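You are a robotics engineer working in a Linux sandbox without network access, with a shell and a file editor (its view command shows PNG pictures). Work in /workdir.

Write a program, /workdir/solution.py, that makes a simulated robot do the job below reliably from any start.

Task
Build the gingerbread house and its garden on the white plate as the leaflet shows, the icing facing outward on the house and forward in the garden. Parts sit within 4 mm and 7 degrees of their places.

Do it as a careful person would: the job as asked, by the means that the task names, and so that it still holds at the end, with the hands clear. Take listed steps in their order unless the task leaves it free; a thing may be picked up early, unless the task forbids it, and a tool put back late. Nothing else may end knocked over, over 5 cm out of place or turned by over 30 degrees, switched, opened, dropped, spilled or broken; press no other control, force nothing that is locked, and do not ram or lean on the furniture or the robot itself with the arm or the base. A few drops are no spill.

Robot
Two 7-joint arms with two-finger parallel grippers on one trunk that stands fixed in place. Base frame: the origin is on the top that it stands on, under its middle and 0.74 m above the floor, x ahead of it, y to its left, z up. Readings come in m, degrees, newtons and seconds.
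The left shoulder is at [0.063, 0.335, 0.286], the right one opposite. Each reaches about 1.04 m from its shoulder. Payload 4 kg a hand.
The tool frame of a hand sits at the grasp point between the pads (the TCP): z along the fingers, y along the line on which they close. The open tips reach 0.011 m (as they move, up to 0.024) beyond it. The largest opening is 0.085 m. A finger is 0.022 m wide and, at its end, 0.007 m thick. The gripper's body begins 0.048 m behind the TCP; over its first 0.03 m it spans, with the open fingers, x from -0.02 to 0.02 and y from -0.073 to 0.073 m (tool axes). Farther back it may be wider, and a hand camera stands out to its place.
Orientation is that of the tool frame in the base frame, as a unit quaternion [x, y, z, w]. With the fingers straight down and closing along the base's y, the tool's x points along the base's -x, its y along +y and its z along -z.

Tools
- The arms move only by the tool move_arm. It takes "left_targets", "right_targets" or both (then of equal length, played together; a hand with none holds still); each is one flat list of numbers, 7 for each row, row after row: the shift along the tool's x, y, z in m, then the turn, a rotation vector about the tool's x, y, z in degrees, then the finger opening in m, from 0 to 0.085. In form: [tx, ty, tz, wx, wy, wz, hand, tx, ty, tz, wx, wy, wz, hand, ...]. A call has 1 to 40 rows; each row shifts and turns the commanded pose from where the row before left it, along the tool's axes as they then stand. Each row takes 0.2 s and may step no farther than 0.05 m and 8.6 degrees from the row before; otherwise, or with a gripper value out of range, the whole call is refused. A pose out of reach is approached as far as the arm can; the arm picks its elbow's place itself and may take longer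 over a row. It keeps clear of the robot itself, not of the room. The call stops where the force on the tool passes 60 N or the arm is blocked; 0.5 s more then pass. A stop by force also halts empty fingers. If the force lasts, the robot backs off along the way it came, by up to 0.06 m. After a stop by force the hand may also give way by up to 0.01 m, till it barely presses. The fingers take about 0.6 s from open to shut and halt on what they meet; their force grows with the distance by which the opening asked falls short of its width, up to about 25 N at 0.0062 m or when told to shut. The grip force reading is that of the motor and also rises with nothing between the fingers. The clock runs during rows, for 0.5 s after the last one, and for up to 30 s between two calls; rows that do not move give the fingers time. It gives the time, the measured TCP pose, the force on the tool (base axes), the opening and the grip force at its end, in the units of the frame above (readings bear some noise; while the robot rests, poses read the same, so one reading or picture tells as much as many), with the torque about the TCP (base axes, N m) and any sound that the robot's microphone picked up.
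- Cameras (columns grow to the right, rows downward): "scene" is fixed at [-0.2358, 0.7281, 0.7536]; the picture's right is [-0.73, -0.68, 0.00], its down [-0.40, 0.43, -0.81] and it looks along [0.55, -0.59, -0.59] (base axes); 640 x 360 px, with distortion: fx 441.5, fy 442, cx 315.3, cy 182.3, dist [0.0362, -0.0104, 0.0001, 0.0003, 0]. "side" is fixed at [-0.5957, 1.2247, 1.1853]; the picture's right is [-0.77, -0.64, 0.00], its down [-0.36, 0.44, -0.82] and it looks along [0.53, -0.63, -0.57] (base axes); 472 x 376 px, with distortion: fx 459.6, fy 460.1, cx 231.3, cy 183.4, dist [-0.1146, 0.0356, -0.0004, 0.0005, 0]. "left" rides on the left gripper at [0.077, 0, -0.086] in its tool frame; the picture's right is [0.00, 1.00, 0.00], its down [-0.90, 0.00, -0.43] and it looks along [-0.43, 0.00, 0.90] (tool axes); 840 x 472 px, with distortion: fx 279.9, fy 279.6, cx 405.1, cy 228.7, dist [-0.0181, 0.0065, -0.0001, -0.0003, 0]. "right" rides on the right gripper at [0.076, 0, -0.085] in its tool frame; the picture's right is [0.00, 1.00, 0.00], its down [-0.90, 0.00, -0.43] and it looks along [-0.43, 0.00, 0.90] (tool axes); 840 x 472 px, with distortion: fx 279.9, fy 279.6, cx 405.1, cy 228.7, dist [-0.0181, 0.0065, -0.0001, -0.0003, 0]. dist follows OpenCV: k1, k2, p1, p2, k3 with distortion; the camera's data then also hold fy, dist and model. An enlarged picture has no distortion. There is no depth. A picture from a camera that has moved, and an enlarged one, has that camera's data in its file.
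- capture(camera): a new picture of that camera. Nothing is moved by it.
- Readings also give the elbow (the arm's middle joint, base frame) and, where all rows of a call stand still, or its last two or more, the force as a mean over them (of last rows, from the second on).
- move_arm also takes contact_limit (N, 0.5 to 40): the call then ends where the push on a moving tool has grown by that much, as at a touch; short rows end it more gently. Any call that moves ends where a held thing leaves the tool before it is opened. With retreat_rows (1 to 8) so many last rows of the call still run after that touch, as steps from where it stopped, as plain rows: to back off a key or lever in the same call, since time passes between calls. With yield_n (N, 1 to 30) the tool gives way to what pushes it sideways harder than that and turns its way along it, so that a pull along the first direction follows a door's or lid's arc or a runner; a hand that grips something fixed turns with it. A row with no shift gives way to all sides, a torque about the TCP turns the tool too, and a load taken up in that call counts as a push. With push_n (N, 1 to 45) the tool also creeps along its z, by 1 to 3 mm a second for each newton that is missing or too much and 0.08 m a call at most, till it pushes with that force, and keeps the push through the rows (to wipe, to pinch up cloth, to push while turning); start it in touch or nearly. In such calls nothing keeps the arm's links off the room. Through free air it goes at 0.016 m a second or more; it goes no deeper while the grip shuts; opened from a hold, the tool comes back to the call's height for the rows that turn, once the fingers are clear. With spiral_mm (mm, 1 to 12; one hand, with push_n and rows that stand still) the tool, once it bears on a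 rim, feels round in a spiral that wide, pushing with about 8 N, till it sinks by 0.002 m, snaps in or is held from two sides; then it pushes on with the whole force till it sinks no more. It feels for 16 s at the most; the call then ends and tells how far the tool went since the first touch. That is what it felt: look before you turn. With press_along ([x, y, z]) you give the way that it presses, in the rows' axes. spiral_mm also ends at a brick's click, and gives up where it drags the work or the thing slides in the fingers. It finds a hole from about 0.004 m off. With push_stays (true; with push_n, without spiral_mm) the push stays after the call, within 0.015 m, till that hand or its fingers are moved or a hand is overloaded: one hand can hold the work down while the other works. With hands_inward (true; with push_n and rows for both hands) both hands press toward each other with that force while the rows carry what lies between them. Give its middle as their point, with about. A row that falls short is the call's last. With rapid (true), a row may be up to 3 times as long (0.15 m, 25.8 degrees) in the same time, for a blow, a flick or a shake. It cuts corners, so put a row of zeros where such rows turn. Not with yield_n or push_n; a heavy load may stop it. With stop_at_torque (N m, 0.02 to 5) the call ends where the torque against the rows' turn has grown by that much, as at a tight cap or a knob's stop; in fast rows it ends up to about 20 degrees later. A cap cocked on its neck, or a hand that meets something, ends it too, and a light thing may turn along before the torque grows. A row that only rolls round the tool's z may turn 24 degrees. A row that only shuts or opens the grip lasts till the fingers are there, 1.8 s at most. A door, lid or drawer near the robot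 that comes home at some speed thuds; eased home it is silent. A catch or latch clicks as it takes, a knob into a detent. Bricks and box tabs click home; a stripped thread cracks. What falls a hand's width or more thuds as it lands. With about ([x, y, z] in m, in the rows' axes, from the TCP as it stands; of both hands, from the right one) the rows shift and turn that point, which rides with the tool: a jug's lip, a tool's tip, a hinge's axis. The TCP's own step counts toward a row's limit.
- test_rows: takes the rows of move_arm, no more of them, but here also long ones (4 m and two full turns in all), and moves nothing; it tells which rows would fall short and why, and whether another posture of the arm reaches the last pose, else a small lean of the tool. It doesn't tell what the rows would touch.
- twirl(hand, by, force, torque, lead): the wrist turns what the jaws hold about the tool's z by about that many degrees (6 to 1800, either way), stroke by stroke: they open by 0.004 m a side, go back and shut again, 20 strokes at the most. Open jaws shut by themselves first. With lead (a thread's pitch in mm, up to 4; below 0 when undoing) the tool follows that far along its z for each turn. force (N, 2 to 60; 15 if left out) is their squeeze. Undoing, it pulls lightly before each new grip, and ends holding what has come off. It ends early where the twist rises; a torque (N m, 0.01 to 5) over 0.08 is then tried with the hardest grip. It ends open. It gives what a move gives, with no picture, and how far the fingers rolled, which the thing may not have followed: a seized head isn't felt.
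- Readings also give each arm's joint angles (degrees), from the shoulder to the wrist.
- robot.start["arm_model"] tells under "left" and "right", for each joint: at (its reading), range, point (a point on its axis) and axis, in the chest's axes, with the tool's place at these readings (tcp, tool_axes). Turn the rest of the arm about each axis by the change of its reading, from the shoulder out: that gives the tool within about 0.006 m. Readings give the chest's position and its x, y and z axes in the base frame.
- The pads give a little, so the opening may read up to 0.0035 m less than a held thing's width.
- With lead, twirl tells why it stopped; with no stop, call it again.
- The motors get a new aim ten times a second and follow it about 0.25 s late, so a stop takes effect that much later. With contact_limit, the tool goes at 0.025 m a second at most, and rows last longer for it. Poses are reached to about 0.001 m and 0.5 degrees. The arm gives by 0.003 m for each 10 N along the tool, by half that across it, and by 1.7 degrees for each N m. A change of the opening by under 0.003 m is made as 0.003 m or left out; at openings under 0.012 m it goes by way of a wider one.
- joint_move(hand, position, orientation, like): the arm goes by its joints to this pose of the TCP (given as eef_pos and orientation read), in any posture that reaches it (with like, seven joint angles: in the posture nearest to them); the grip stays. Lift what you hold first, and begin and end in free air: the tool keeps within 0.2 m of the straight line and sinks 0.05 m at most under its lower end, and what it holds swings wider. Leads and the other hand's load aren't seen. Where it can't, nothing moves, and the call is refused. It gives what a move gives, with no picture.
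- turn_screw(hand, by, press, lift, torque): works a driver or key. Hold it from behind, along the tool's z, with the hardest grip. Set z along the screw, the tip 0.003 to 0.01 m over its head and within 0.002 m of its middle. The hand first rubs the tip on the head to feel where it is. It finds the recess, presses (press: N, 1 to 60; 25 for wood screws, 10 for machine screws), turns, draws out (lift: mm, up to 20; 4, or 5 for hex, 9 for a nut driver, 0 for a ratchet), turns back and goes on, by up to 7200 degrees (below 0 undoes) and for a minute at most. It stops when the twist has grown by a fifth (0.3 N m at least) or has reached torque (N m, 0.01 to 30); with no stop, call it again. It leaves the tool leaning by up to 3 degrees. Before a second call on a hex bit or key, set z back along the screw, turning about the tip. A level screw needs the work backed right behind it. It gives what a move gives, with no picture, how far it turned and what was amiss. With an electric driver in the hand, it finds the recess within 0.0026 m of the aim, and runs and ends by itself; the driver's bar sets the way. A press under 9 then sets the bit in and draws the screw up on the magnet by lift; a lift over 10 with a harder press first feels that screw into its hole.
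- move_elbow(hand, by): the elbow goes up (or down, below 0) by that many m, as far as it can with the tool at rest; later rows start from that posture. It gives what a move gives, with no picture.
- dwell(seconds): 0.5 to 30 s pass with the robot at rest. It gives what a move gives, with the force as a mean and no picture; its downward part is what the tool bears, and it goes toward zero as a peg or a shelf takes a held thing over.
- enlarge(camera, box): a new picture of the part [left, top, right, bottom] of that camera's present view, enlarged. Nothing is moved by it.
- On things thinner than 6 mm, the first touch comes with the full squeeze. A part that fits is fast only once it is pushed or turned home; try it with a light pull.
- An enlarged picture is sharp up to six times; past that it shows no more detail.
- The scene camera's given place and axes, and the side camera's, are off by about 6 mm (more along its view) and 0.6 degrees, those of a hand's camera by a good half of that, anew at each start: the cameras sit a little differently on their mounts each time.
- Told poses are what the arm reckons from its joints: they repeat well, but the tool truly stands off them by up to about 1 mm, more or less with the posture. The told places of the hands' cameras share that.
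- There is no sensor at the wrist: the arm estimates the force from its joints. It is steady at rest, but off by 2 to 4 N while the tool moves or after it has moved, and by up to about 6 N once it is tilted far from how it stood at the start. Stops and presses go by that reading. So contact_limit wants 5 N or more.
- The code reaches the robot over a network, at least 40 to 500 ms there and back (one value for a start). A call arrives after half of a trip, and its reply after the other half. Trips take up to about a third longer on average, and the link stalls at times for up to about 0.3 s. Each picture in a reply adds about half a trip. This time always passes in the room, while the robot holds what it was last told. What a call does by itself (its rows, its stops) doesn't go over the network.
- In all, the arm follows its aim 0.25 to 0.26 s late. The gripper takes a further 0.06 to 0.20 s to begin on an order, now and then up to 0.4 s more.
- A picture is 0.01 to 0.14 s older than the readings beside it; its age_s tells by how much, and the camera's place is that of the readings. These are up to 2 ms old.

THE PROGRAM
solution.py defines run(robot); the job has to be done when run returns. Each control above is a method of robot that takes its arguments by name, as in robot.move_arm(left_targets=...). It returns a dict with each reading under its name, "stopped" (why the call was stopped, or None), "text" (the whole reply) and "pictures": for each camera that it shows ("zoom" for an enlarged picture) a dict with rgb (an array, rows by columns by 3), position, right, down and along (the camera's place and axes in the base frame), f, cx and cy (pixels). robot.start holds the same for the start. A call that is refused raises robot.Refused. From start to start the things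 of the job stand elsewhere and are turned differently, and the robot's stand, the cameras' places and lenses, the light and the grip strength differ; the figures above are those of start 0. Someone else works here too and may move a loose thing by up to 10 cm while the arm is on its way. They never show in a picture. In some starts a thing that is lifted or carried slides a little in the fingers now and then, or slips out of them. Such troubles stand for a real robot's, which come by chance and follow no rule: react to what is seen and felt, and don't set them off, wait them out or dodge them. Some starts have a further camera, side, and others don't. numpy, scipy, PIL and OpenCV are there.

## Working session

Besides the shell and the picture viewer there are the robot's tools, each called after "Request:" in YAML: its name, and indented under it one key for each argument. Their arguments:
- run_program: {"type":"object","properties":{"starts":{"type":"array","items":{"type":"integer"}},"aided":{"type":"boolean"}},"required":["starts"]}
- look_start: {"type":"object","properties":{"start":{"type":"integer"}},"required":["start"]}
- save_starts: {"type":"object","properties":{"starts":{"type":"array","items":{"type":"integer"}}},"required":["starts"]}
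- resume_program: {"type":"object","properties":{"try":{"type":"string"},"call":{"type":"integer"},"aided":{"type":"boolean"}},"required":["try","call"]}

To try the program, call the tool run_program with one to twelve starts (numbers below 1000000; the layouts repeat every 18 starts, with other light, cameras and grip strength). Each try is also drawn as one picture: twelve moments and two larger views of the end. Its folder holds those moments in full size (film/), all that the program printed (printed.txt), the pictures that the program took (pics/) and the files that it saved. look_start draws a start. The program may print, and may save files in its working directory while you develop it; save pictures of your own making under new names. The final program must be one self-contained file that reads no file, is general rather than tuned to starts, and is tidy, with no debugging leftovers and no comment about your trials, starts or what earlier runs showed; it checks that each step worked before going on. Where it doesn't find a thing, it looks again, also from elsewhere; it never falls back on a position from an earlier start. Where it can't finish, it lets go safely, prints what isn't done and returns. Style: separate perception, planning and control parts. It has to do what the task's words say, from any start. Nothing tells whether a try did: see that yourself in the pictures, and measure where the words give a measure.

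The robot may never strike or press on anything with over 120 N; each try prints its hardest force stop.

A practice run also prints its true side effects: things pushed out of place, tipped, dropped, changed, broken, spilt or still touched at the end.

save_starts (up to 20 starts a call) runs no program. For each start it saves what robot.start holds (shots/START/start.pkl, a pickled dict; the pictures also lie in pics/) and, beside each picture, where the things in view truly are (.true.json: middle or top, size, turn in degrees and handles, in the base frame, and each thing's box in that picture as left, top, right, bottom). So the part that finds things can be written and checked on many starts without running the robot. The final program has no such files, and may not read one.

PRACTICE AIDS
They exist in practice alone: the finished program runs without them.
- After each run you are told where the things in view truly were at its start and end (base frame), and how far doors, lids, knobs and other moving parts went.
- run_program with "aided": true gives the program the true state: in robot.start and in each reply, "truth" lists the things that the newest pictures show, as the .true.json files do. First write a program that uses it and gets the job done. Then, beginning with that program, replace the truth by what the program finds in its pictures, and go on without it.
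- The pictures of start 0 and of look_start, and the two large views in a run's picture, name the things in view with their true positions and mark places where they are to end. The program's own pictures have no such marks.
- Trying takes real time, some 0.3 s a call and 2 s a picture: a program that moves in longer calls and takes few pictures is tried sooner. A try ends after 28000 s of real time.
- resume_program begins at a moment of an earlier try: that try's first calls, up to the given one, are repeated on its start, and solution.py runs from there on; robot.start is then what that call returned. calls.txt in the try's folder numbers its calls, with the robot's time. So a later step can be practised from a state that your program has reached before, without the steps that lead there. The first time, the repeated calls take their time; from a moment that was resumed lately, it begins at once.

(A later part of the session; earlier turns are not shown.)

```bash
cd /workdir && sed -n 870,1330p solution.py
```

```text
MAST = join_balls([MAST, as_balls([(-0.45 * rise, 0, 0.14 + rise) for rise in span(0.03, 0.7, 0.04)], 0.04)])


# ---- The arms ----

def hand_balls(opening):
    """The gripper, its camera and the wrist, in the tool's frame."""
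    half, tip = opening / MM / 2, FINGER_TIP / MM - 13 * (max(opening - 10 * MM, 0) / (75 * MM)) ** 2
    links = np.linspace((half + 14, tip - 40), (55 + half / 5, -62), 5).tolist() + [(46, -74), (32, -85)]
    finger = [(x, half + 3.5, tip - back, 3.5) for x in (-7.8, -2.6, 2.6, 7.8) for back in (3.2, 9)]
    finger += [(x, half + 8, tip - back, 6) for x in (-5.5, 5.5) for back in (12, 20, 28, 35)]
    finger += [(x, y, z, 10) for x in (-8, 8) for y, z in links]
    body = [(0, 0, -72, 24), (0, 0, -105, 40), (0, 0, -135, 40), (-38, 0, -101, 26), (84, 0, -98, 27),
            (55, 0, -118, 24), (55, -18, -180, 34), (55, 18, -180, 34)]
    body += [(0, 0, z, 50) for z in (-180, -225, -270, -310)]
    return np.array(finger + [(x, -y, z, r) for x, y, z, r in finger] + body) * MM


class Kinematics:
    """One arm's joints, from the robot's own model of it. Joint angles are in radians here."""

    def __init__(self, start, side):
        model = start["arm_model"][side]
        chest = make_pose(np.array(start["chest axes"]).T, start["chest position"])
        self.zero, self.limits = np.radians(model["at"]), np.radians(model["range"])
        self.limits[3, 0] = np.radians(12)
        self.axes = unit(np.array(model["axis"]) @ chest[:3, :3].T)
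        self.points = transform(chest, model["point"])
        self.tool = make_pose(Rotation.from_quat(start[side + "_orientation"]).as_matrix(), start[side + "_eef_pos"])
        self.shoulder = self.points[1]
        self.upper_arm, self.forearm = (np.linalg.norm(self.points[i + 2] - self.points[i]) for i in (1, 3))
        self.wrist_to_tool = np.linalg.norm(self.tool[:3, 3] - self.points[5])
        self.column = as_balls([(*self.shoulder[:2], z) for z in span(0.0, self.shoulder[2], 0.05)], 0.053)

    def forward(self, joints):
        """Tool poses, and the joints' points and axes, for a stack of postures."""
        chain, points, axes = np.tile(np.eye(4), (len(joints), 1, 1)), [], []
        for point, axis, angles in zip(self.points, self.axes, (joints - self.zero).T):
            points.append(chain[:, :3, :3] @ point + chain[:, :3, 3])
            axes.append(chain[:, :3, :3] @ axis)
            link = np.tile(np.eye(4), (len(joints), 1, 1))
            link[:, :3, :3] = Rotation.from_rotvec(angles[:, None] * axis).as_matrix()
            link[:, :3, 3] = point - link[:, :3, :3] @ point
            chain = chain @ link
        return chain @ self.tool, np.stack(points, 1), np.stack(axes, 1)

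    def solve(self, tools):
        """Elbow-up postures for a stack of tool poses, and their degrees to the nearest joint limit."""
        def angle_about(axis, first, second):
            return np.arctan2(dot(np.cross(first, second), axis), dot(first, second))

        wrist = tools[:, :3, 3] - self.wrist_to_tool * tools[:, :3, 2]
        reach, a, b = wrist - self.shoulder, self.upper_arm, self.forearm
        far = np.clip(np.linalg.norm(reach, axis=1), 0.15, a + b - 0.004)
        joints = np.zeros((len(tools), 7))
        joints[:, 0] = np.sign(self.axes[0, 2]) * np.arctan2(reach[:, 1], reach[:, 0])
        joints[:, 1] = np.radians(angle_between(reach, UP)) - np.arccos((a * a + far * far - b * b) / (2 * a * far))
        joints[:, 3] = np.pi - np.arccos((a * a + b * b - far * far) / (2 * a * b))
        for _ in range(3):
            _, points, axes = self.forward(joints)
            rates = np.cross(axes[:, [0, 1, 3]], points[:, 5:6] - points[:, [0, 1, 3]])
            normal = rates @ rates.transpose(0, 2, 1) + 1e-5 * np.eye(3)
            step = np.linalg.solve(normal, rates @ (wrist - points[:, 5])[..., None])
            joints[:, [0, 1, 3]] += np.clip(step[..., 0], -0.4, 0.4)
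        reached, points, axes = self.forward(joints)
        hinge = unit(np.cross(reached[:, :3, 2], tools[:, :3, 2]))
        joints[:, 4] = angle_about(axes[:, 4], axes[:, 5], hinge)
        joints[:, 5] = angle_about(hinge, reached[:, :3, 2], tools[:, :3, 2])
        flipped = np.abs(joints[:, 4]) > np.radians(125)
        joints[flipped, 4] -= np.pi * np.sign(joints[flipped, 4])
        joints[flipped, 5] *= -1
        reached, _, axes = self.forward(joints)
        joints[:, 6] = angle_about(axes[:, 6], reached[:, :3, 0], tools[:, :3, 0])
        miss = np.linalg.norm(self.forward(joints)[0][:, :3, 3] - tools[:, :3, 3], axis=1)
        margin = np.degrees(np.minimum(joints - self.limits[:, 0], self.limits[:, 1] - joints).min(1))
        margin = np.minimum(margin, np.degrees(np.abs(joints[:, 5])) - 10)
        return joints, np.where(miss < 4 * MM, margin, -90.0)

    def body(self, joints, in_tool):
        """For a stack of postures, the balls that ride on the tool followed by those of the links."""
        tools, points, _ = self.forward(joints)
        shoulder, elbow, wrist = points[:, 1], points[:, 3], points[:, 5]
        links = np.concatenate([np.linspace(shoulder, elbow, 9)[2:], np.linspace(elbow, wrist, 7)[1:]])
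        links = np.concatenate([links, np.full(links.shape[:2] + (1,), 0.055)], axis=2).transpose(1, 0, 2)
        return np.concatenate([move_balls(tools, in_tool), links], axis=1)


# ---- What is in the way ----

class Obstacles:
    """What one arm has to keep clear of. Beyond the far edge of the work, unknown things may stand."""
    FAR = 40 * MM

    def __init__(self, balls, column, far_edge, floor=TRAY_FLOOR):
        fine = balls[:, 3] < 9 * MM
        self.fine, self.coarse = balls[fine], balls[~fine]
        self.column, self.far_edge, self.floor = column, far_edge, floor
        self.tree = cKDTree(self.fine[:, :3])

    def gap(self, bodies):
        """The least distance of each body in a stack from the known obstacles and from the trays."""
        def against(balls, others):
            these, those = balls[..., :3], others[:, :3]
            squares = dot(these, these)[..., None] - 2 * these @ those.T + dot(those, those)
            return (np.sqrt(np.maximum(squares, 0)) - others[:, 3] - balls[..., 3:]).min((1, 2))

        slim = bodies[0, :, 3] < 9 * MM
        over_floor = bodies[..., 2] - bodies[..., 3] - np.where(slim, self.floor, 25 * MM)
        distance, nearest = self.tree.query(bodies[..., :3], distance_upper_bound=0.07)
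        to_fine = distance - np.r_[self.fine[:, 3], 0.0][nearest] - bodies[..., 3]
        on_hand = bodies[:, ~slim & (bodies[0, :, 3] < 0.054)]
        gaps = [over_floor.min(1), to_fine.min(1), against(bodies, self.coarse), against(on_hand, self.column)]
        return np.minimum(np.min(gaps, axis=0), self.FAR)

    def height(self, bodies, near_floor=HEADROOM):
        """How far each body stays above anything that could stand unnoticed on the table."""
        beyond = bodies[..., 0] + bodies[..., 3] - self.far_edge
        floor = np.where(beyond > 0, HEADROOM + 0.15 * ramp(beyond, 0.08, 0.17), near_floor)
        return (bodies[..., 2] - bodies[..., 3] - floor).min(1)

    def room(self, bodies):
        """The clearance for free motion, which stays above the work."""
        return np.minimum(self.gap(bodies) - 20 * MM, self.height(bodies))


class World:
    """What is known of the table. Each arm keeps its own pose of the plate, as the two differ slightly."""

    def __init__(self, arms):
        self.arms, self.plates = arms, {}
        self.loose, self.built = [], {}
        self.clutter, self.vacant = NO_BALLS, []
        self.far_edge = 0.4
        self.failed = []

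    def other(self, arm):
        return self.arms[1 - self.arms.index(arm)]

    def parts(self, arm, but=None):
        return [part for part in self.loose if part is not but] + parts_on(self.plates.get(arm), self.built)

    def open_places(self):
        """The empty places of the first step of the leaflet that has any."""
        steps = ([place for place in step if place not in self.built] for step in LEAFLET)
        return next(filter(None, steps), [])

    def lacking(self):
        """The shapes that are still needed but are neither in a hand nor known to lie anywhere."""
        at_hand = [part for part in self.loose + [arm.held for arm in self.arms] if part and part.sure]
        needed = Counter(place.shape for place in ALL_PLACES if place not in self.built)
        return list(needed - Counter(part.shape for part in at_hand))

    def adopt(self, arm, part):
        """Notes a part that has been found: as built if it sits in a place of its own, else as loose."""
        pose = inverse(self.plates[arm]) @ part.pose
        for place in ALL_PLACES:
            if place.shape is part.shape and part.sure and place not in self.built and place.holds(pose):
                self.built[place] = pose
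                return
        self.loose.append(part)

    def obstacles(self, arm, but=None, other_postures=None):
        """All that an arm must avoid but one part; the other arm counts in the given postures or as it stands."""
        balls = [part.balls for part in self.parts(arm, but)]
        balls += [self.clutter, MAST, self.other(arm).balls(other_postures)]
        floor = min(TRAY_FLOOR, np.min(but.balls[:, 2] - but.balls[:, 3])) if but else TRAY_FLOOR
        return Obstacles(join_balls(balls), arm.kinematics.column, self.far_edge, floor)


def plan_routes(kinematics, start, goal, in_tool, obstacles):
    """Lists of postures that lead from start to goal through free air by straight joint motion, simplest first."""
    def room(first, last):
        steps = np.linspace(first, last, 2 + int(np.degrees(np.abs(last - first).max()) / 3))
        return obstacles.room(kinematics.body(steps, in_tool)).min()

    needed = min(room(start, start), room(goal, goal), 0.0) - 6 * MM
    ends = kinematics.forward(np.array([start, goal]))[0]
    lifts = [kinematics.solve(shifted(ends, rise * UP)) for rise in (0.06, 0.14)]
    first, last = ([[]] + [[joints[i]] for joints, margin in lifts if margin[i] > 2] for i in (0, 1))
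    rests = [np.r_[base, REST[1:6], roll] for base in (REST[0], start[0], goal[0]) for roll in (start[6], goal[6])]
    for middle in [[]] + [[posture] for posture in rests]:
        routes = ([start, *before, *middle, *after, goal] for before, after in itertools.product(first, last))
        free = (route for route in routes if all(room(a, b) >= needed for a, b in zip(route, route[1:])))
        yield from itertools.islice(free, 1)


# ---- Views ----

def camera_pose(eye, target, roll=0.0, squint=0.0):
    """A hand camera's pose that has the target in the part of its picture which the fingers leave free."""
    along = unit(target - eye)
    right = unit(np.cross(UP, along))
    level = make_pose(np.column_stack([right, np.cross(along, right), along]), eye)
    return level @ turn("z", roll) @ turn("y", squint) @ turn("x", -14)


def eyes_near(target, azimuth, elevation, distance):
    """Camera places about a wished-for one, each with the cost of its departure."""
    return [(target + (distance + farther) * direction(azimuth + turned, min(elevation + raised, 86)),
             abs(turned) / 15 + raised / 8 + farther / 0.05)
            for turned in (0, -15, 15, -30, 30, -50, 50) for raised in (0, 8, 16) for farther in (0, 0.05, 0.1)]


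def sight_share(part, eye, blockers=NO_BALLS, backdrop=NO_BALLS):
    """The share of a part's lower silhouette that an eye can see, and tell from what is behind it."""
    contours = part.shape.contours(transform(inverse(part.pose), eye))
    points = transform(part.pose, np.vstack([points for _, points, _ in contours]))
    points = points[points[:, 2] < part.balls[:, 2].min() + 35 * MM][::2]
    lost = np.maximum(hidden(points, eye, blockers), 0.7 * hidden(points, eye, backdrop, behind=0.3))
    return np.sum(1.0 - lost) / max(len(points), 28 if part.shape in LOLLIPOPS else 20)


def eyes_beside(part, other_eye, blockers, backdrop):
    """Camera places that see a held part across another eye's line of sight."""
    foot = part.centre
    foot[2] = part.balls[:, 2].min() + 15 * MM
    other = unit((other_eye - foot) * [1, 1, 0])
    eyes = []
    for azimuth, elevation in itertools.product(range(0, 360, 15), (28, 38, 48, 58)):
        across = length(np.cross(other, direction(azimuth, 0)))
        if across > 0.55:
            way = direction(azimuth, elevation)
            share = sight_share(part, foot + 0.3 * way, blockers, backdrop)
            cost = 6 * (1 - across) + 8 * (1 - share) + elevation / 20
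            eyes += [(foot + distance * way, cost + distance / 0.1) for distance in (0.26, 0.33, 0.4) if share > 0.25]
    return foot, eyes


def plan_views(arm, target, eyes, rolls, squints, obstacles):
    """The postures that give one of the views: best first, and last those to which the straight way is blocked."""
    def free(postures):
        return obstacles.room(arm.kinematics.body(postures, arm.in_tool())) > 0 if len(postures) else []

    views = [(eye, roll, squint, cost + abs(squint) / 40)
             for (eye, cost), roll, squint in itertools.product(eyes, rolls, squints)]
    if not views:
        return
    tools = np.array([camera_pose(eye, target, roll, squint) for eye, roll, squint, _ in views]) @ inverse(arm.camera)
    joints, margin = arm.kinematics.solve(tools)
    costs = np.array([view[3] for view in views]) + np.degrees(np.abs(joints - arm.joints).max(1)) / 90
    joints, blocked = joints[margin > 5][np.argsort(costs[margin > 5])], []
    for batch in np.split(joints, range(40, len(joints), 40)):
        for posture in batch[free(batch)]:
            if free(np.linspace(arm.joints, posture, 8)[3:-1]).all():
                yield posture
            else:
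                blocked.append(posture)
    yield from blocked


# ---- Grasps ----

@dataclass(frozen=True)
class Grip:
    """The opening that the fingers read on a thing, and the least that may be asked without harm to it."""
    width: float
    least: float


FACE_GRIP = Grip(6.9 * MM, 6.1 * MM)
KNOB_GRIP = Grip(17.0 * MM, 15.8 * MM)
HEAD_GRIP = Grip(20.8 * MM, 19.5 * MM)
BALL_GRIP = Grip(23.5 * MM, 20.0 * MM)
STICK_GRIP = Grip(6.2 * MM, 5.5 * MM)
CANDY_GRIP = Grip(10.6 * MM, 9.4 * MM)
FACE_SPOTS = {WINDOW_GABLE: [(0, 103)], DOOR_GABLE: [(0, 103)], TREE: [(0, 65)], MAN: [(0, 61)],
              WALL: [(0, 54), (-16, 54), (16, 54)], FENCE: [(0, 30), (-14.4, 30), (14.4, 30)]}


@dataclass(eq=False)
class Grasp:
    """The tool's pose in a part's frame, and the spot between the pads in the tool's frame."""
    tool: np.ndarray
    spot: np.ndarray
    grip: Grip
    cost: float


def pinches(frame, tilt, grip, depth, cost=0.0, sideways=0.0):
    """Both ways to pinch a frame's origin along its y, coming down its z and tilted about that y."""
    for flip in (1, -1):
        spot = np.array([flip * sideways, 0.0, FINGER_TIP - depth])
        tool = frame @ turn("y", 180 + tilt) @ turn("z", 90 - 90 * flip) @ shift(*-spot)
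        yield Grasp(tool, spot, grip, cost)


def low_corner_depth(reach, tilt):
    """How far past a spot the tips may go if their lowest corner is to reach so far below it."""
    return (reach - 11 * MM * abs(np.sin(np.radians(tilt)))) / np.cos(np.radians(tilt))


def grasps_of(part):
    """The grasps that suit a part's shape and come more or less from above."""
    shape, grasps = part.shape, []
    for x, z in FACE_SPOTS.get(shape, []):
        for tilt in span(-55, 55, 5):
            grasps += pinches(shift(x * MM, 0, z * MM), tilt, FACE_GRIP, 9 * MM, abs(x) / 12)
    if shape is MAN:
        for tilt in span(-30, 30, 7.5):
            depth = min(6.5 * MM, low_corner_depth(9 * MM, tilt))
            grasps += pinches(shift(z=59.5 * MM) @ turn("z", 90), tilt, HEAD_GRIP, depth)
    if shape is ROOF:
        for azimuth, tilt in itertools.product(range(0, 180, 30), span(-40, 40, 10)):
            frame = shift(y=-SKIN - 9 * MM) @ turn("x", 90) @ turn("z", azimuth)
            grasps += pinches(frame, tilt, KNOB_GRIP, low_corner_depth(6.5 * MM, tilt), abs(tilt) / 20)
    if shape is CANDY:
        for roll, tilt in itertools.product(span(-45, 45, 15), span(-30, 30, 10)):
            grasps += pinches(turn("x", roll), tilt, CANDY_GRIP, low_corner_depth(3 * MM, tilt), abs(tilt) / 20)
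    if shape in LOLLIPOPS and not part.lies:
        for azimuth, tilt in itertools.product(range(0, 360, 30), (0, 15, 25, 35)):
            grasps += pinches(shift(z=BALL_HEIGHT) @ turn("z", azimuth), tilt, BALL_GRIP, 6 * MM)
    elif shape in LOLLIPOPS:
        tilts = (35, 45, 55, 65, 82, 97, 112)
        for azimuth, tilt, skew in itertools.product(range(0, 360, 15), tilts, span(-30, 30, 15)):
            frame, sideways = turn("z", azimuth) @ turn("y", tilt) @ turn("z", skew), 4 * MM * (tilt < 60)
            grasps += pinches(shift(z=BALL_HEIGHT) @ frame, 0, BALL_GRIP, 5 * MM, abs(skew) / 15, sideways)
            if tilt > 80 and skew == 0:
                grasps += pinches(shift(z=35 * MM) @ frame, 0, STICK_GRIP, 3 * MM, 3.0)
    rises = part.pose[2, :3] @ np.array([grasp.tool[:3, :3] for grasp in grasps])
    steepest = 0.4 if shape in LOLLIPOPS else 0.75
    return [grasp for grasp, (_, y, z) in zip(grasps, rises) if z < -0.55 and abs(y) < steepest]


def symmetries_of(shape):
    """The turns in a part's own frame that leave it looking the same."""
    if shape is ROOF:
        return [np.eye(4), turn("y", 180)]
    if shape is CANDY:
        return [turn("z", end) @ turn("x", roll) for end in (0, 180) for roll in span(-45, 45, 15)]
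    if shape in LOLLIPOPS:
        return [turn("z", yaw) for yaw in range(0, 360, 15)]
    return [np.eye(4)]


# ---- Picking and placing ----

def aloft(tools, in_tool):
    """The tool poses raised until all that rides on the tool is above the work."""
    balls = move_balls(tools, in_tool)
    lowest = (balls[..., 2] - balls[..., 3]).min(-1)
    return shifted(tools, np.maximum(HEADROOM + 15 * MM - lowest, 0.0)[..., None] * UP)


def station_costs(arm, shape, tools, grasps, way_out, obstacles):
    """What it costs to take or leave a part with each of the tool poses, and the postures with the part aloft.

    The cost is infinite where it can't be done.
    """
    hand = hand_balls(grasps[0].grip.width + OPEN_BY)
    backed, raised = tools @ shift(z=-BACK_OFF), shifted(tools, 30 * MM * way_out)
    raised_parts = raised @ inverse(np.array([grasp.tool for grasp in grasps]))
    bottoms = move_balls(raised_parts, shape.balls[::4])[..., 2].min(1)
    carried = shifted(raised, np.maximum(HEADROOM + 20 * MM - bottoms, 0.0)[:, None] * UP)
    stops = np.array([aloft(backed, hand), backed, tools, raised, aloft(carried, hand)])
    joints, margin = arm.kinematics.solve(stops.reshape(-1, 4, 4))
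    joints, margin = joints.reshape(5, -1, 7), margin.reshape(5, -1).min(0)
    swing = np.degrees(np.abs(np.diff(joints, axis=0)).max((0, 2)))
    costs = np.full(len(tools), np.inf)
    able = np.flatnonzero((margin > 1) & (swing < 50))
    if len(able):
        stages = [joints[2], (joints[1] + 3 * joints[2]) / 4, joints[1], joints[3], joints[0], joints[4]]
        bodies = [arm.kinematics.body(stage[able], hand) for stage in stages]
        gap = np.min([obstacles.gap(body) for body in bodies], axis=0)
        bulk = np.min([obstacles.gap(body[:, body[0, :, 3] > 15 * MM]) for body in bodies], axis=0)
        links = np.min([obstacles.gap(body[:, body[0, :, 3] > 9 * MM]) for body in bodies], axis=0)
        unknown = -np.minimum(obstacles.height(bodies[0], 0.0), 0.0)
        lean = angle_between(tools[able, :3, 2], -UP)
        cost = (lean / 25) ** 2 + 3 * ramp(gap, 6 * MM, MM) + 3 * ramp(links, 30 * MM, 3 * MM) + unknown / (15 * MM)
        cost += 4 * ramp(bulk, 10 * MM, 4 * MM) + 2 * ramp(margin[able], 10, 2)
        costs[able] = np.where((gap > MM) & (links > 4 * MM), cost, np.inf)
    return costs, joints[4]


@dataclass(eq=False)
class Transfer:
    """Which arm takes which part how to which place, and the part's pose there, in the place's frame."""
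    arm: object
    part: Part
    grasp: Grasp
    place: Place
    goal: np.ndarray
    cost: float
    eyes_tried: list = field(default_factory=list)


def transfers_by(arm, part, grasps, place, frame, obstacles):
    """The better ways for one arm to bring a part to a place with some grasps of one kind."""
    tools = part.pose @ np.array([grasp.tool for grasp in grasps])
    picks, lifted = station_costs(arm, part.shape, tools, grasps, part.way_out, obstacles)
    picks += [grasp.cost for grasp in grasps]
    pairs = [(i, place.pose @ symmetry) for i in np.argsort(picks)[:40] if np.isfinite(picks[i])
             for symmetry in symmetries_of(part.shape)]
    if not pairs:
        return
    chosen = [i for i, _ in pairs]
    tools = np.array([frame @ shifted(goal, place.drop * place.way_out) @ grasps[i].tool for i, goal in pairs])
    way_out = frame[:3, :3] @ place.way_out
    costs, arrived = station_costs(arm, part.shape, tools, [grasps[i] for i in chosen], way_out, obstacles)
    costs += picks[chosen] + np.degrees(np.abs(arrived - lifted[chosen]).max(1)) / 250
    for k in np.argsort(costs)[:8]:
        if np.isfinite(costs[k]):
            rise = (place.depth + 3 * MM) * UP
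            eye, goal = transform(tools[k], arm.camera[:3, 3]) + rise, pairs[k][1]
            unseen = 1 - sight_share(Part(part.shape, shifted(frame @ goal, rise)), eye, obstacles.fine)
            yield Transfer(arm, part, grasps[chosen[k]], place, goal, costs[k] + 4 * unseen)


def cost_of(transfer):
    return transfer.cost if transfer else 100.0


def plan_transfer(world, part, place, on_plate=True):
    """The best way for either arm to bring a part to a place, or None. Grasps that have failed cost more."""
    transfers, grasps = [], grasps_of(part)
    for grasp, failed in itertools.product(grasps, world.failed):
        if failed.part.shape is part.shape and np.abs(failed.grasp.tool - grasp.tool).max() < 0.2:
            grasp.cost += 1.5
    for arm, grip in itertools.product(world.arms, dict.fromkeys(grasp.grip for grasp in grasps)):
        frame, obstacles = world.plates[arm] if on_plate else np.eye(4), world.obstacles(arm, part, REST[None])
        alike = [grasp for grasp in grasps if grasp.grip is grip]
        transfers += transfers_by(arm, part, alike, place, frame, obstacles)
    return min(transfers, key=cost_of, default=None)


def plan_next(world, parts, places):
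    """The easiest transfer of the best way to share out like parts among their places."""
    plans = {(part, place): plan_transfer(world, part, place) for part in parts for place in places}
    shares = [list(zip(some_parts, some_places)) for some_parts in itertools.permutations(parts)
              for some_places in itertools.permutations(places)]
    best = min(shares, key=lambda share: sum(cost_of(plans[pair]) for pair in share))
    return min((plans[pair] for pair in best), key=cost_of)


def plan_from_lying(world, part, place):
    """A transfer of a lying lollipop to its place or, if that is too awkward, to a vacant spot where it is not."""
    direct = plan_transfer(world, part, place)
    if cost_of(direct) < 11:
        return direct
    lying = resting_poses(part.shape)[0]
    stages = [shift(*spot[:2]) @ turn("z", yaw) @ shift(x=-BALL_HEIGHT / 2) @ lying
              for spot in world.vacant for yaw in range(0, 360, 30)]
    costs = np.array([cost_of(plan_transfer(world, Part(part.shape, stage), place)) for stage in stages])
    for i in np.argsort(costs)[:6]:
        staging = plan_transfer(world, part, Place(part.shape, stages[i], UP, 0.0), on_plate=False)
        if staging and costs[i] + 3 < cost_of(direct):
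            return staging
    return direct


# ==================================================================================================
# Control
# ==================================================================================================

TOUCH = 6.0
FIRM_GRIP, WEAK_GRIP = 2.9, 1.4
GIVE_PER_NEWTON = 0.35 * MM


class Trouble(Exception):
    """A step did not work out."""
```

```bash
cd /workdir && sed -n 1330,1700p solution.py
```

```text
class Arm:
    """One arm with its gripper and camera.

    Its aim is the pose that it should have. The pose that the robot is commanded differs from that
    by the error which the arm has shown lately. Its way back leads from the work to free air.
    """

    def __init__(self, robot, side):
        self.robot, self.side = robot, side
        self.kinematics = Kinematics(robot.start, side)
        self.note(robot.start)
        self.start_from(self.pose)
        self.opening, self.held, self.way_back = WIDE_OPEN, None, []
        self.lens = View(robot.start["pictures"][side])
        self.mount, self.correction = inverse(self.pose) @ self.lens.told, np.eye(4)

    def note(self, reply):
        position, orientation, joints, force, self.gap, self.squeeze = (
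            reply[f"{self.side}_{name}"]
            for name in ("eef_pos", "orientation", "joint angles", "ft_force", "finger_gap", "gripper_force"))
        self.pose = make_pose(Rotation.from_quat(orientation).as_matrix(), position)
        self.joints, self.force, self.stopped = np.radians(joints), np.array(force), reply["stopped"]

    def start_from(self, pose):
        self.aim, self.command, self.errors = pose, pose, [np.zeros(6)]

    # ---- Where it is ----

    @property
    def camera(self):
        return self.mount @ self.correction

    @property
    def eye(self):
        return transform(self.pose, self.camera[:3, 3])

    @property
    def carried(self):
        """The held part as it stands in the base frame."""
        return Part(self.held.shape, self.pose @ self.held.pose)

    def in_tool(self):
        return join_balls([hand_balls(self.opening), self.held.balls if self.held else NO_BALLS])

    def balls(self, postures=None):
        """The whole arm with what it holds, as it stands or in all of some postures."""
        postures = self.joints[None] if postures is None else postures
        return join_balls([*self.kinematics.body(postures, self.in_tool()), self.kinematics.column])

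    def hand(self, back=1.0):
        """The hand as it stands, from the tips to so far behind the tool's origin."""
        balls = hand_balls(self.gap)
        return move_balls(self.pose, balls[balls[:, 2] > -back])

    # ---- Looking ----

    def look(self, target, radius, blockers=NO_BALLS):
        """An enlarged view of all that lies within a radius of the target."""
        local = transform(inverse(self.pose @ self.camera), target)
        size = np.array(self.lens.rgb.shape[1::-1])
        scale = self.lens.f / max(local[2], 0.05)
        half = size * np.clip(scale * radius / size[1], 1 / 12, 0.499)
        middle = np.clip(scale * local[:2] + self.lens.middle, half, size - half)
        box = np.round(np.r_[middle - half, middle + half]).astype(int).tolist()
        picture = self.robot.enlarge(camera=self.side, box=box)["pictures"]["zoom"]
        return View(picture, self.correction, join_balls([self.hand(80 * MM), blockers]))

    # ---- Moving ----

    def follow(self, route):
        """Moves through the postures of a route, by the joints; false if the robot finds no way to one of them."""
        for first, last in zip(route, route[1:]):
            count = int(np.ceil(np.degrees(np.abs(last - first)[:6].max()) / 50 + 1e-3))
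            for joints in np.linspace(first, last, count + 1)[1:]:
                pose = self.kinematics.forward(joints[None])[0][0]
                try:
                    self.note(self.robot.joint_move(
                        hand=self.side, position=pose[:3, 3].tolist(), like=np.degrees(joints).tolist(),
                        orientation=Rotation.from_matrix(pose[:3, :3]).as_quat().tolist()))
                except self.robot.Refused:
                    return False
                self.start_from(pose)
                self.check()
                if self.stopped:
                    raise Trouble(f"the {self.side} arm was stopped on its way")
        return True

    def move(self, goal, pace=25 * MM, **options):
        """Moves the tool in a straight line, by so much a row; false if something stopped it."""
        whole = step_of(inverse(self.command) @ goal @ nudge(-np.median(self.errors[-7:], axis=0)))
        count = min(int(max(length(whole[:3]) / pace, np.degrees(length(whole[3:])) / 5)) + 1, 40)
        rows, command = [], self.command
        for share in np.arange(1, count + 1) / count:
            step = step_of(inverse(command) @ self.command @ nudge(share * whole))
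            along, about = np.round(step[:3], 4), np.round(np.degrees(step[3:]), 1)
            command = command @ nudge(np.r_[along, np.radians(about)])
            rows.append([*along, *about, self.opening])
        self.play(rows, **options)
        self.aim, self.command = goal, command
        self.errors.append(step_of(inverse(command) @ self.pose))
        self.check()
        return not self.stopped

    def advance(self, goal, pace=25 * MM, **options):
        """Moves toward the work and remembers the way back."""
        self.way_back.append(self.aim)
        return self.move(goal, pace, **options)

    def feel_toward(self, goal):
        """Advances gently; false at a touch. As the force reading wanders, a touch counts the second time."""
        return self.advance(goal, contact_limit=TOUCH) or self.move(goal, contact_limit=TOUCH)

    def withdraw(self):
        """Goes back the way it came, and up to free air."""
        while self.way_back:
            self.move(self.way_back.pop(), 8 * MM)
        above = aloft(self.aim, self.in_tool())
        if above[2, 3] > self.aim[2, 3] + MM:
            self.move(above, 15 * MM)

    def play(self, rows, **options):
        self.note(self.robot.move_arm(**{f"{self.side}_targets": np.ravel(rows).tolist()}, **options))

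    def check(self):
        """Takes note of a stop, of a pose that was not reached and of a load that is lost."""
        if not self.stopped and length((self.pose - self.command)[:3, 3]) > 10 * MM:
            self.stopped = "fell short"
        if self.stopped:
            self.start_from(self.pose)
        if self.held and "left the tool" in str(self.stopped):
            self.note_loss()

    def note_loss(self):
        name = self.held.shape.name
        self.release()
        raise Trouble(f"the {name} slipped out of the fingers")

    # ---- Gripping ----

    def set_opening(self, *openings):
        self.opening = openings[-1]
        self.play([[0, 0, 0, 0, 0, 0, opening] for opening in openings for _ in range(2)])
        self.check()

    def grip(self, grip):
        """Shuts the fingers by stages; true if they hold.

        The parts are brittle, so the opening asked stays within a millimetre of the narrowest that has been read.
        The jaws stop a little differently each time, so they shut anew until they press about as hard as they can.
        """
        narrowest, touches, misses = grip.width + 2.2 * MM, 0, 0
        for _ in range(24):
            asked = min(grip.width, narrowest) - (0.6 + 0.1 * (misses // 2)) * MM
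            asked = max(asked, narrowest - 0.9 * MM, grip.least)
            self.set_opening(asked + 5 * MM, asked)
            touched = self.squeeze > WEAK_GRIP / 2
            misses = 0 if self.gap < narrowest else misses + (not touched)
            narrowest = min(narrowest, self.gap)
            if narrowest < grip.least - 0.4 * MM:
                break
            square = asked < grip.width - 0.35 * MM or touches > 4
            if square and self.squeeze >= max(FIRM_GRIP - 0.3 * touches, WEAK_GRIP):
                return True
            touches += touched
        self.set_opening(grip.width + OPEN_BY)
        return False

    def release(self):
        self.held = None
        self.set_opening(self.gap + OPEN_BY)


# ==================================================================================================
# The job
# ==================================================================================================

PLATE_SPOTS = np.array([(0.28, -0.02, 0.0), (0.3, 0.2, 0.0), (0.3, -0.25, 0.0), (0.45, 0.0, 0.0)])
TRAY_SPOTS = np.array([(0.3, -0.34, 0.03), (0.3, 0.31, 0.03)])
SEARCH_SPOTS = np.vstack([PLATE_SPOTS, [(0.3, -0.52, 0.0), (0.3, 0.52, 0.0)], TRAY_SPOTS])
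ANY_ROLL = (0, 90, 180, 270)


class Crew:
    """The two arms and what they know: moves them about without collisions, and looks for things."""

    def __init__(self, robot):
        self.arms = [Arm(robot, side) for side in ("right", "left")]
        self.world = World(self.arms)

    def nearest_arm(self, point):
        return min(self.arms, key=lambda arm: (bool(arm.held), length(arm.kinematics.shoulder - point)))

    # ---- Getting about ----

    def try_to_go(self, arm, posture):
        if np.degrees(np.abs(posture - arm.joints).max()) < 1.5:
            return True
        for refused in range(4):
            routes = plan_routes(arm.kinematics, arm.joints, posture, arm.in_tool(), self.world.obstacles(arm))
            route = next(itertools.islice(routes, refused, None), None)
            if route is None or arm.follow(route):
                return route is not None
        return False

    def go_above(self, arm, tool):
        """Brings a hand to free air above a pose, with the other arm out of the way."""
        self.park(self.world.other(arm))
        postures, margins = arm.kinematics.solve(aloft(tool, arm.in_tool())[None])
        if margins[0] < 0 or not self.try_to_go(arm, postures[0]):
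            raise Trouble(f"the {arm.side} arm has no free way")

    def try_to_park(self, arm):
        return self.try_to_go(arm, np.r_[REST[:6], arm.joints[6]])

    def park(self, arm):
        if not self.try_to_park(arm):
            raise Trouble(f"the {arm.side} arm has no free way to its rest")

    def retreat(self):
        """Brings both arms from wherever they are to their rests."""
        for arm in self.arms:
            arm.withdraw()
        for arm in [arm for arm in self.arms if not self.try_to_park(arm)]:
            self.park(arm)

    def take_stand(self, arm, target, eyes, rolls, squints=(0,), other_postures=None):
        """Brings an arm's camera to the best of the eyes that it can reach."""
        if arm.opening < WIDE_OPEN and not arm.held:
            arm.set_opening(WIDE_OPEN)
        obstacles = self.world.obstacles(arm, other_postures=other_postures)
        postures = itertools.islice(plan_views(arm, target, eyes, rolls, squints, obstacles), 12)
        return any(self.try_to_go(arm, posture) for posture in postures)

    def views_of(self, arm, target, stands, distance, radius):
        """Views of a target from about each stand: an azimuth, an elevation and the camera's possible rolls."""
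        other, views = self.world.other(arm), []
        self.park(other)
        for azimuth, elevation, rolls in stands:
            if self.take_stand(arm, target, eyes_near(target, azimuth, elevation, distance), rolls):
                views.append(arm.look(target, radius, join_balls([other.balls(), MAST])))
        return views

    def views_around(self, arm, target, distance, radius, elevation=58, azimuths=(140, 90, 0)):
        side = np.sign(arm.kinematics.shoulder[1])
        stands = [(-azimuth * side, elevation, ANY_ROLL) for azimuth in azimuths]
        return self.views_of(arm, target, stands, distance, radius)

    # ---- The plate ----

    def search_plate(self):
        """The plate's pose and the arm that has seen it."""
        known = [plate[:3, 3] for plate in self.world.plates.values()][:1]
        for spot, arm in itertools.product([*known, *PLATE_SPOTS], self.arms[::-1]):
            for view in self.views_of(arm, spot, [(180, 80, ANY_ROLL)], 0.45, 0.24) if not arm.held else []:
                found = find_plate(view, spot, self.world.built)
                if found.quality > 0.6:
                    return found.pose, arm
        raise Trouble("the plate was not found")

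    def locate_plate(self):
        """Finds the plate and, the first time, how each hand's camera really sits."""
        plate, arm = self.search_plate()
        plates = self.world.plates
        if plates:
            moved = plate @ inverse(plates[arm])
            plates.update({arm: moved @ plates[arm] for arm in self.arms})
        else:
            plates.update({arm: self.calibrate_on(plate, arm) for arm in self.arms[::-1]})

    def calibrate_on(self, plate, arm):
        side = np.sign(arm.kinematics.shoulder[1])
        stands = [(azimuth * side, 62, [roll * side]) for azimuth, roll in ((130, 0), (90, 90), (20, 180), (60, 270))]
        views = self.views_of(arm, plate[:3, 3], stands, 0.33, 0.14)
        if len(views) > 2:
            error, plate, quality = calibrate(views, plate)
            if quality > 0.8:
                arm.correction = arm.correction @ error
                return plate
        raise Trouble("the plate could not be measured")

    # ---- The parts ----

    def survey(self, spot, distance=0.42, radius=0.21):
        """Looks at a spot from three sides: forgets loose parts that are in doubt and finds those that lack."""
        world, arm = self.world, self.nearest_arm(spot)
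        views = self.views_around(arm, spot, distance, radius)
        if len(views) < 2:
            return views
        reconcile(views, world.loose + find_parts(views, spot, world.lacking(), world.parts(arm), 0.4))
        for part in list(world.loose):
            found = refit(part, views, world.parts(arm, part), 2 * MM)
            if sum(edges.expected > 20 for edges in found.traces) > 1:
                part.pose = found.pose
                if found.quality < 0.7 or not part.sure:
                    world.loose.remove(part)
        found = find_parts(views, spot, world.lacking(), world.parts(arm))
        world.loose += found
        for part in found:
            self.make_out(part, views)
            world.loose.remove(part)
            world.adopt(arm, part)
            if part.centre[0] < 0.5:
                world.far_edge = max(world.far_edge, part.balls[:, 0].max())
        return views

    def make_out(self, part, views):
        """Finds out which way a biscuit faces, looking at both its faces if the views don't tell."""
        arm = self.nearest_arm(part.centre)
        others = self.world.parts(arm, part)
        known = identify(part, views, others)
        if known is None:
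            facing = np.degrees(np.arctan2(part.pose[1, 1], part.pose[0, 1]))
            stands = [(facing + about, 48, ANY_ROLL) for about in (0, 180)]
            known = identify(part, self.views_of(arm, part.centre, stands, 0.33, 0.08), others)
        part.sure = known is not None
        if known:
            part.shape, part.pose = known.shape, known.pose

    def take_stock(self):
        """Surveys both trays, and then the rest of the table for as long as a part is lacking."""
        for spot in TRAY_SPOTS:
            self.survey(spot)
        for spot in SEARCH_SPOTS:
            if self.world.lacking():
                self.survey(spot)

    def parts_for(self, place):
        parts = [part for part in self.world.loose if part.shape is place.shape and part.sure]
        if not parts:
            raise Trouble(f"no {place.shape.name} was found")
        return parts

    def inspect(self, places):
        """Looks at built parts from several sides; gives what is seen of those that are not in their places."""
        world = self.world
        arm = self.nearest_arm(world.plates[self.arms[0]][:3, 3])
        plate, amiss = world.plates[arm], {}
        views = self.views_around(arm, plate[:3, 3] + 40 * MM * UP, 0.36, 0.17, 52, (180, 100, 0, -80))
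        for view in views:
            seen = register(view.among(world.parts(arm)), plate, plate[:3, 3])
            if seen is None:
                raise Trouble("the plate is not where it was")
            view.pose = plate @ inverse(seen) @ view.pose
        for place in places:
            others = parts_on(plate, {other: pose for other, pose in world.built.items() if other is not place})
            found = refit_built(place, world.built[place], plate, views, others)
            if found.quality > 0.4 and place.holds(inverse(plate) @ found.pose):
                world.built[place] = inverse(plate) @ found.pose
            elif found.in_sight > 40:
                amiss[place] = Part(place.shape, found.pose, found.quality > GOOD_FIT, plate[:3, :3] @ place.way_out)
        return amiss


class Pick:
    """Takes a part from where it stands."""

    def __init__(self, crew, transfer):
        self.crew, self.world = crew, crew.world
        self.arm, self.part, self.grasp = transfer.arm, transfer.part, transfer.grasp
        self.views = []

    def tool(self, back=0.0):
        return self.part.pose @ self.grasp.tool @ shift(z=-back)

    def look(self, reach):
        arm, part = self.arm, self.part
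        self.views.append(arm.look(part.centre, 0.08))
        found = refit(part, self.views, self.world.parts(arm, part), reach)
        latest = Fit(found.pose, found.traces[-1:])
```

```bash
cd /workdir && sed -n 1700,2050p solution.py
```

```text
        latest = Fit(found.pose, found.traces[-1:])
        if latest.in_sight > 15 and latest.quality < 0.45:
            raise Trouble(f"the {part.shape.name} is not where it was")
        part.pose = found.pose

    def approach(self):
        arm = self.arm
        arm.set_opening(self.grasp.grip.width + OPEN_BY)
        self.crew.go_above(arm, self.tool(BACK_OFF))
        self.look(6 * MM)
        if not arm.advance(self.tool(BACK_OFF), 15 * MM):
            raise Trouble("the hand met something on its way down")
        self.look(3 * MM)
        if not (arm.advance(self.tool(BACK_OFF - 12 * MM)) and arm.feel_toward(self.tool())):
            if self.part.lies:
                self.world.clutter = join_balls([self.world.clutter, arm.hand(-15 * MM)])
            raise Trouble(f"the fingers met something beside the {self.part.shape.name}")

    def lift(self):
        arm, part, grasp = self.arm, self.part, self.grasp
        if not arm.grip(grasp.grip):
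            raise Trouble(f"the fingers did not get hold of the {part.shape.name}")
        held = inverse(arm.pose) @ part.pose
        off_middle = transform(held @ grasp.tool, grasp.spot)[1]
        arm.held, arm.way_back = Part(part.shape, shifted(held, [0, -off_middle, 0])), []
        self.world.loose.remove(part)
        self.world.clutter = NO_BALLS
        if part.shape is ROOF and abs(part.pose[2, 3] - SKIN - TRAY_FLOOR) < 2.5 * MM:
            self.world.vacant.append(part.centre)
        arm.move(shifted(arm.aim, 16 * MM * part.way_out), 4 * MM)
        arm.withdraw()

    def perform(self):
        self.approach()
        self.lift()


class Placing:
    """Brings a held part into its place on the plate, watched from the side by the other arm."""
    HIGH, ENTERED = 16 * MM, 3.6 * MM
    OFFSETS = np.array([(0, 0), (0, 0), (0, 0), (0, 0.4), (0, -0.4), (0.5, 0), (-0.5, 0), (0, 0.8), (0, -0.8)]) * MM

    def __init__(self, crew, transfer):
        self.crew, self.world, self.transfer = crew, crew.world, transfer
        self.arm, self.watcher = transfer.arm, crew.world.other(transfer.arm)
        self.place, self.name = transfer.place, transfer.place.shape.name
        self.plates, self.watched = dict(self.world.plates), False
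        self.lined_up = self.place.depth + self.place.clear
        self.offset, self.drift = np.zeros(3), 0.0

    # ---- Poses, by their height over the part's seat ----

    @property
    def plate(self):
        return self.plates[self.arm]

    @property
    def way_out(self):
        return self.plate[:3, :3] @ self.place.way_out

    def part_at(self, height, aside=False):
        away = height * self.place.way_out + aside * np.array(self.place.aside) + self.offset
        return self.plate @ shifted(self.transfer.goal, away)

    def tool_at(self, height, aside=False):
        return self.part_at(height, aside) @ inverse(self.arm.held.pose)

    def waiting_tool(self):
        return self.tool_at(self.place.depth + self.HIGH, aside=True)

    # ---- Measuring ----

    def post_watcher(self, other_eye=None):
        """Brings the watcher to where it sees the part across the holding hand's line of sight, or another."""
        arm, high = self.arm, self.waiting_tool()
        low, seated = self.tool_at(self.lined_up), self.tool_at(0)
        sweep = [arm.pose, shifted(high, (arm.pose - high)[:3, 3] / 2), high, seated, seated @ shift(z=-BACK_OFF)]
        standing = join_balls([part.balls[::3] for part in parts_on(self.plate, self.world.built)])
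        blockers = join_balls([standing, MAST, move_balls(low, hand_balls(arm.opening))])
        part = Part(self.place.shape, low @ arm.held.pose)
        backdrop = standing if part.shape in (ROOF, *UPRIGHT_BISCUITS) else NO_BALLS
        other_eye = transform(low, arm.camera[:3, 3]) if other_eye is None else other_eye
        foot, eyes = eyes_beside(part, other_eye, blockers, backdrop)
        eyes = [(eye, cost + 2 * sum(angle_between(eye - foot, old - foot) < 20 for old in self.transfer.eyes_tried))
                for eye, cost in eyes]
        postures = arm.kinematics.solve(np.array(sweep))[0]
        posted = self.crew.take_stand(self.watcher, foot + 50 * MM * UP, eyes, ANY_ROLL, (-25, 0, 25), postures)
        self.transfer.eyes_tried.append(self.watcher.eye)
        self.plates[self.watcher] = self.world.plates[self.watcher]
        return posted

    def views(self, part, across):
        """Both cameras' views of a part, each set right by where it shows the plate.

        If an eye is given to look across, the watcher moves on and adds a view from a second stand.
        """
        target, views = part.centre, []
        radius = max(np.ptp(part.balls[:, :3], axis=0).max() / 2 + 12 * MM, 55 * MM)
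        for arm in [self.arm] + [self.watcher] * self.watched * (1 if across is None else 2):
            if len(views) == 2:
                self.post_watcher(across)
            view = arm.look(target, radius, self.world.other(arm).hand())
            plate = register(view.among(self.world.parts(arm) + [part]), self.plates[arm], target)
            if plate is None:
                raise Trouble("the plate is not where it was")
            self.plates[arm] = plate
            view.pose = self.plate @ inverse(plate) @ view.pose
            views.append(view)
        return views

    def find(self, part, reach, blockers=NO_BALLS, flat=False, search=False, across=None):
        """Fits the part that is, or has just been, between the fingers.

        A part that hangs flat between the pads is square to them. A search allows for a slide.
        """
        views = [view.among(parts_on(self.plate, self.world.built), blockers) for view in self.views(part, across)]
        frame, askew = self.arm.pose @ shift(*self.transfer.grasp.spot), 0.22 if flat else 2
        local = inverse(frame) @ part.pose

        def fit_from(slide):
            guess = frame @ slide @ (squared(local) if flat else local)
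            return fit(part.shape, guess, views, leeway(4, 2, 4, askew, 5, askew), reach, frame)

        found = fit_from(np.eye(4))
        if search and found.quality < 0.6:
            slides = [shift(z=z * MM) @ turn("y", angle) for z in (0, 8) for angle in (-30, -15, 0, 15, 30)]
            slid = best_of(map(fit_from, slides[:2] + slides[3:]))
            found = slid if slid.quality > found.quality + 0.15 else found
        return found

    def measure(self, reach, search=False, second_opinion=False):
        """Finds anew how the part sits in the fingers; gives by how much that has changed."""
        part = self.arm.carried
        blind = sight_share(part, self.arm.eye) < 0.4
        across = self.watcher.eye if blind else self.arm.eye if second_opinion else None
        found = self.find(part, reach, flat=self.transfer.grasp.grip is FACE_GRIP, search=search, across=across)
        if found.quality < 0.35:
            if self.arm.squeeze < WEAK_GRIP / 2:
                self.arm.note_loss()
            raise Trouble(f"the {self.name} is not seen in the fingers")
        self.arm.held.pose = inverse(self.arm.pose) @ found.pose
        return length((Part(part.shape, found.pose).balls - part.balls)[:, :3]).max()

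    # ---- Moving ----

    def hover(self):
        for _ in range(3):
            self.crew.go_above(self.arm, self.waiting_tool())
            self.watched = self.post_watcher()
            if self.measure(8 * MM, search=True) < 12 * MM:
                return
        raise Trouble(f"the {self.name} does not keep still in the fingers")

    def lower(self):
        arm, waiting = self.arm, self.waiting_tool()
        if not (arm.advance(shifted(waiting, 70 * MM * UP), 15 * MM) and arm.feel_toward(waiting)):
            raise Trouble(f"the {self.name} met something on its way down")
        if self.measure(4 * MM, search=True) > 3 * MM:
            arm.move(self.waiting_tool(), 5 * MM)
        arm.advance(self.tool_at(self.lined_up + 2 * MM, aside=True), 5 * MM)

    def descend(self, heights, give):
        """Lowers the part by steps, until the arm's lag and the push that it feels come to so much give."""
        arm, force = self.arm, self.arm.force
        for height in dict.fromkeys(np.maximum(heights, self.place.drop)):
            tool = self.tool_at(height)
            arm.move(tool, 2 * MM)
            lag, push = dot((arm.pose - tool)[:3, 3], self.way_out), dot(arm.force - force, self.way_out)
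            if arm.stopped or lag > give / 3 and lag + GIVE_PER_NEWTON * push > give:
                return

    def line_up(self, second_opinion):
        """Hangs the part just above its place and measures it there."""
        for _ in range(3):
            self.arm.move(self.tool_at(self.lined_up), 4 * MM)
            if self.measure(3 * MM, second_opinion=second_opinion) < 2.5 * MM:
                return

    def enter(self, offset):
        """Tries to bring the part past the rim of its place; true if it is seen to be in, else it is lifted again."""
        arm, depth, along = self.arm, self.place.depth, self.transfer.goal[:3, 0]
        above = arm.aim
        self.offset = (offset[0] + self.drift) * along + offset[1] * np.cross(self.place.way_out, along)
        self.descend([depth + MM], 2.2 * MM)
        self.descend([depth - 1.6 * MM, depth - self.ENTERED], 1.3 * MM)
        wanted = Part(self.place.shape, self.part_at(depth - self.ENTERED))
        found = self.find(arm.carried, 4 * MM, holder_balls(Part(wanted.shape, self.part_at(0))))
        off = (Part(wanted.shape, found.pose).balls - wanted.balls)[:, :3]
        if found.quality > 0.35 and dot(off.mean(0), self.way_out) < 1.9 * MM and length(off).max() < 3.6 * MM:
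            return True
        if found.quality > 0.7 and wanted.shape in UPRIGHT_BISCUITS:
            self.allow_for_catch(found.pose)
        arm.move(above, 4 * MM)
        return False

    def allow_for_catch(self, pose):
        """A biscuit that has swung in the fingers is caught at the end of its slot where it is higher."""
        self.arm.held.pose = inverse(self.arm.pose) @ pose
        slope = dot(pose[:3, 0], self.way_out)
        if abs(slope) > np.radians(1.8):
            self.drift -= 0.35 * MM * np.sign(slope)

    def insert(self):
        self.arm.way_back.append(self.tool_at(self.lined_up + 2 * MM))
        for tries, offset in enumerate(self.OFFSETS):
            self.line_up(second_opinion=tries in (2, 5))
            if self.enter(offset):
                return self.descend([self.place.depth - 7 * MM, 0.0], 2.2 * MM)
        raise Trouble(f"the {self.name} does not go into its place")

    def let_go(self):
        """Releases the part and backs off; true if the part is then seen in its place."""
        arm, part = self.arm, self.arm.carried
        self.offset = np.zeros(3)
        self.world.built[self.place] = inverse(self.plate) @ part.pose
        arm.way_back = [arm.aim @ shift(z=-BACK_OFF)]
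        arm.release()
        arm.move(arm.way_back.pop(), 6 * MM)
        seated = self.world.built.pop(self.place)
        try:
            found = self.find(Part(part.shape, self.part_at(0)), 4 * MM, holder_balls(part))
            seated = inverse(self.plate) @ found.pose
        finally:
            self.world.built[self.place] = seated
        self.crew.try_to_park(self.watcher)
        arm.withdraw()
        return found.quality > 0.45 and self.place.holds(seated)

    def perform(self):
        self.hover()
        self.lower()
        self.insert()
        return self.let_go()


class Job:
    """Works through the leaflet. After a setback it backs off, looks at everything anew and carries on."""

    def __init__(self, robot):
        self.crew = Crew(robot)
        self.world, self.transfer = self.crew.world, None
        self.amiss = []

    def carry_on(self):
        self.crew.retreat()
        self.crew.locate_plate()
        if self.transfer and self.transfer.arm.held:
            self.deliver()
        self.transfer = None
        self.crew.take_stock()
        for _ in range(2 * len(ALL_PLACES)):
            if self.world.open_places():
                self.transfer = self.plan(self.world.open_places())
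                Pick(self.crew, self.transfer).perform()
                self.deliver()
            elif self.review(ALL_PLACES, fixed=BEARING_PLACES):
                return

    def plan(self, places):
        """The next transfer. A lying lollipop may have rolled, and may have to be laid elsewhere first."""
        crew, world, place = self.crew, self.world, places[0]
        if place.shape not in LOLLIPOPS or not crew.parts_for(place)[0].lies:
            alike = [other for other in places if other.shape is place.shape]
            transfer = plan_next(world, crew.parts_for(place), alike)
        else:
            views = crew.survey(crew.parts_for(place)[0].centre, 0.3, 0.11)
            part = crew.parts_for(place)[0]
            felt = world.clutter
            world.clutter = join_balls([felt, find_clutter(views, part, world.parts(crew.arms[0], part))])
            transfer = plan_from_lying(world, part, place)
            if transfer is None:
                world.clutter = NO_BALLS
                transfer = plan_from_lying(world, part, place)
        if transfer is None:
            raise Trouble(f"no way was found to bring the {place.shape.name} to its place")
        return transfer

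    def deliver(self):
        """Brings the held part to its place. After several setbacks, one that can lie is put back for a new grip."""
        transfer = self.transfer
        setbacks = self.world.failed.count(transfer)
        if setbacks == 2:
            transfer.arm.held.pose = inverse(transfer.grasp.tool)
        if setbacks > 3 and transfer.part.shape not in UPRIGHT_BISCUITS:
            self.lay_down(transfer.part.pose)
        elif transfer.place not in ALL_PLACES:
            self.lay_down(transfer.goal)
        elif not Placing(self.crew, transfer).perform():
            self.review([transfer.place])
        self.transfer = None

    def lay_down(self, pose):
        arm = self.transfer.arm
        tool = pose @ inverse(arm.held.pose)
        self.crew.go_above(arm, tool)
        arm.advance(shifted(tool, 30 * MM * UP), 15 * MM)
        arm.feel_toward(tool)
        self.world.loose.append(arm.carried)
        arm.way_back = [arm.aim @ shift(z=-BACK_OFF)]
        arm.release()
        arm.withdraw()

    def review(self, places, fixed=()):
        """Inspects places and reopens those that are amiss, unless they are fixed; true if none is reopened."""
        amiss = self.crew.inspect(places)
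        self.amiss = [place for place in amiss if place in fixed]
        reopened = [place for place in amiss if place not in fixed]
        for place in reopened:
            del self.world.built[place]
            self.world.loose += [amiss[place]] * amiss[place].sure
        return not reopened

    def note_setback(self):
        if self.transfer:
            self.world.failed.append(self.transfer)

    def wind_up(self):
        """Puts back what is still held and takes the hands away."""
        self.crew.retreat()
        if self.transfer and self.transfer.arm.held:
            self.lay_down(self.transfer.part.pose)
            self.crew.retreat()

    def undone(self):
        return [place.shape.name for place in ALL_PLACES if place not in self.world.built or place in self.amiss]


def run(robot):
    job = Job(robot)
    setbacks = Counter()
    while max(setbacks.values(), default=0) < 7 and setbacks.total() < 25:
        try:
            job.carry_on()
            break
        except (Trouble, robot.Refused) as trouble:
            print("Setback:", trouble)
            setbacks[len(job.world.built)] += 1
            job.note_setback()
    for _ in range(3):
        try:
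            job.wind_up()
            break
        except (Trouble, robot.Refused) as trouble:
            print("Setback while winding up:", trouble)
    print("Not done: " + ", ".join(job.undone()) if job.undone() else "The house and its garden are built.")
```

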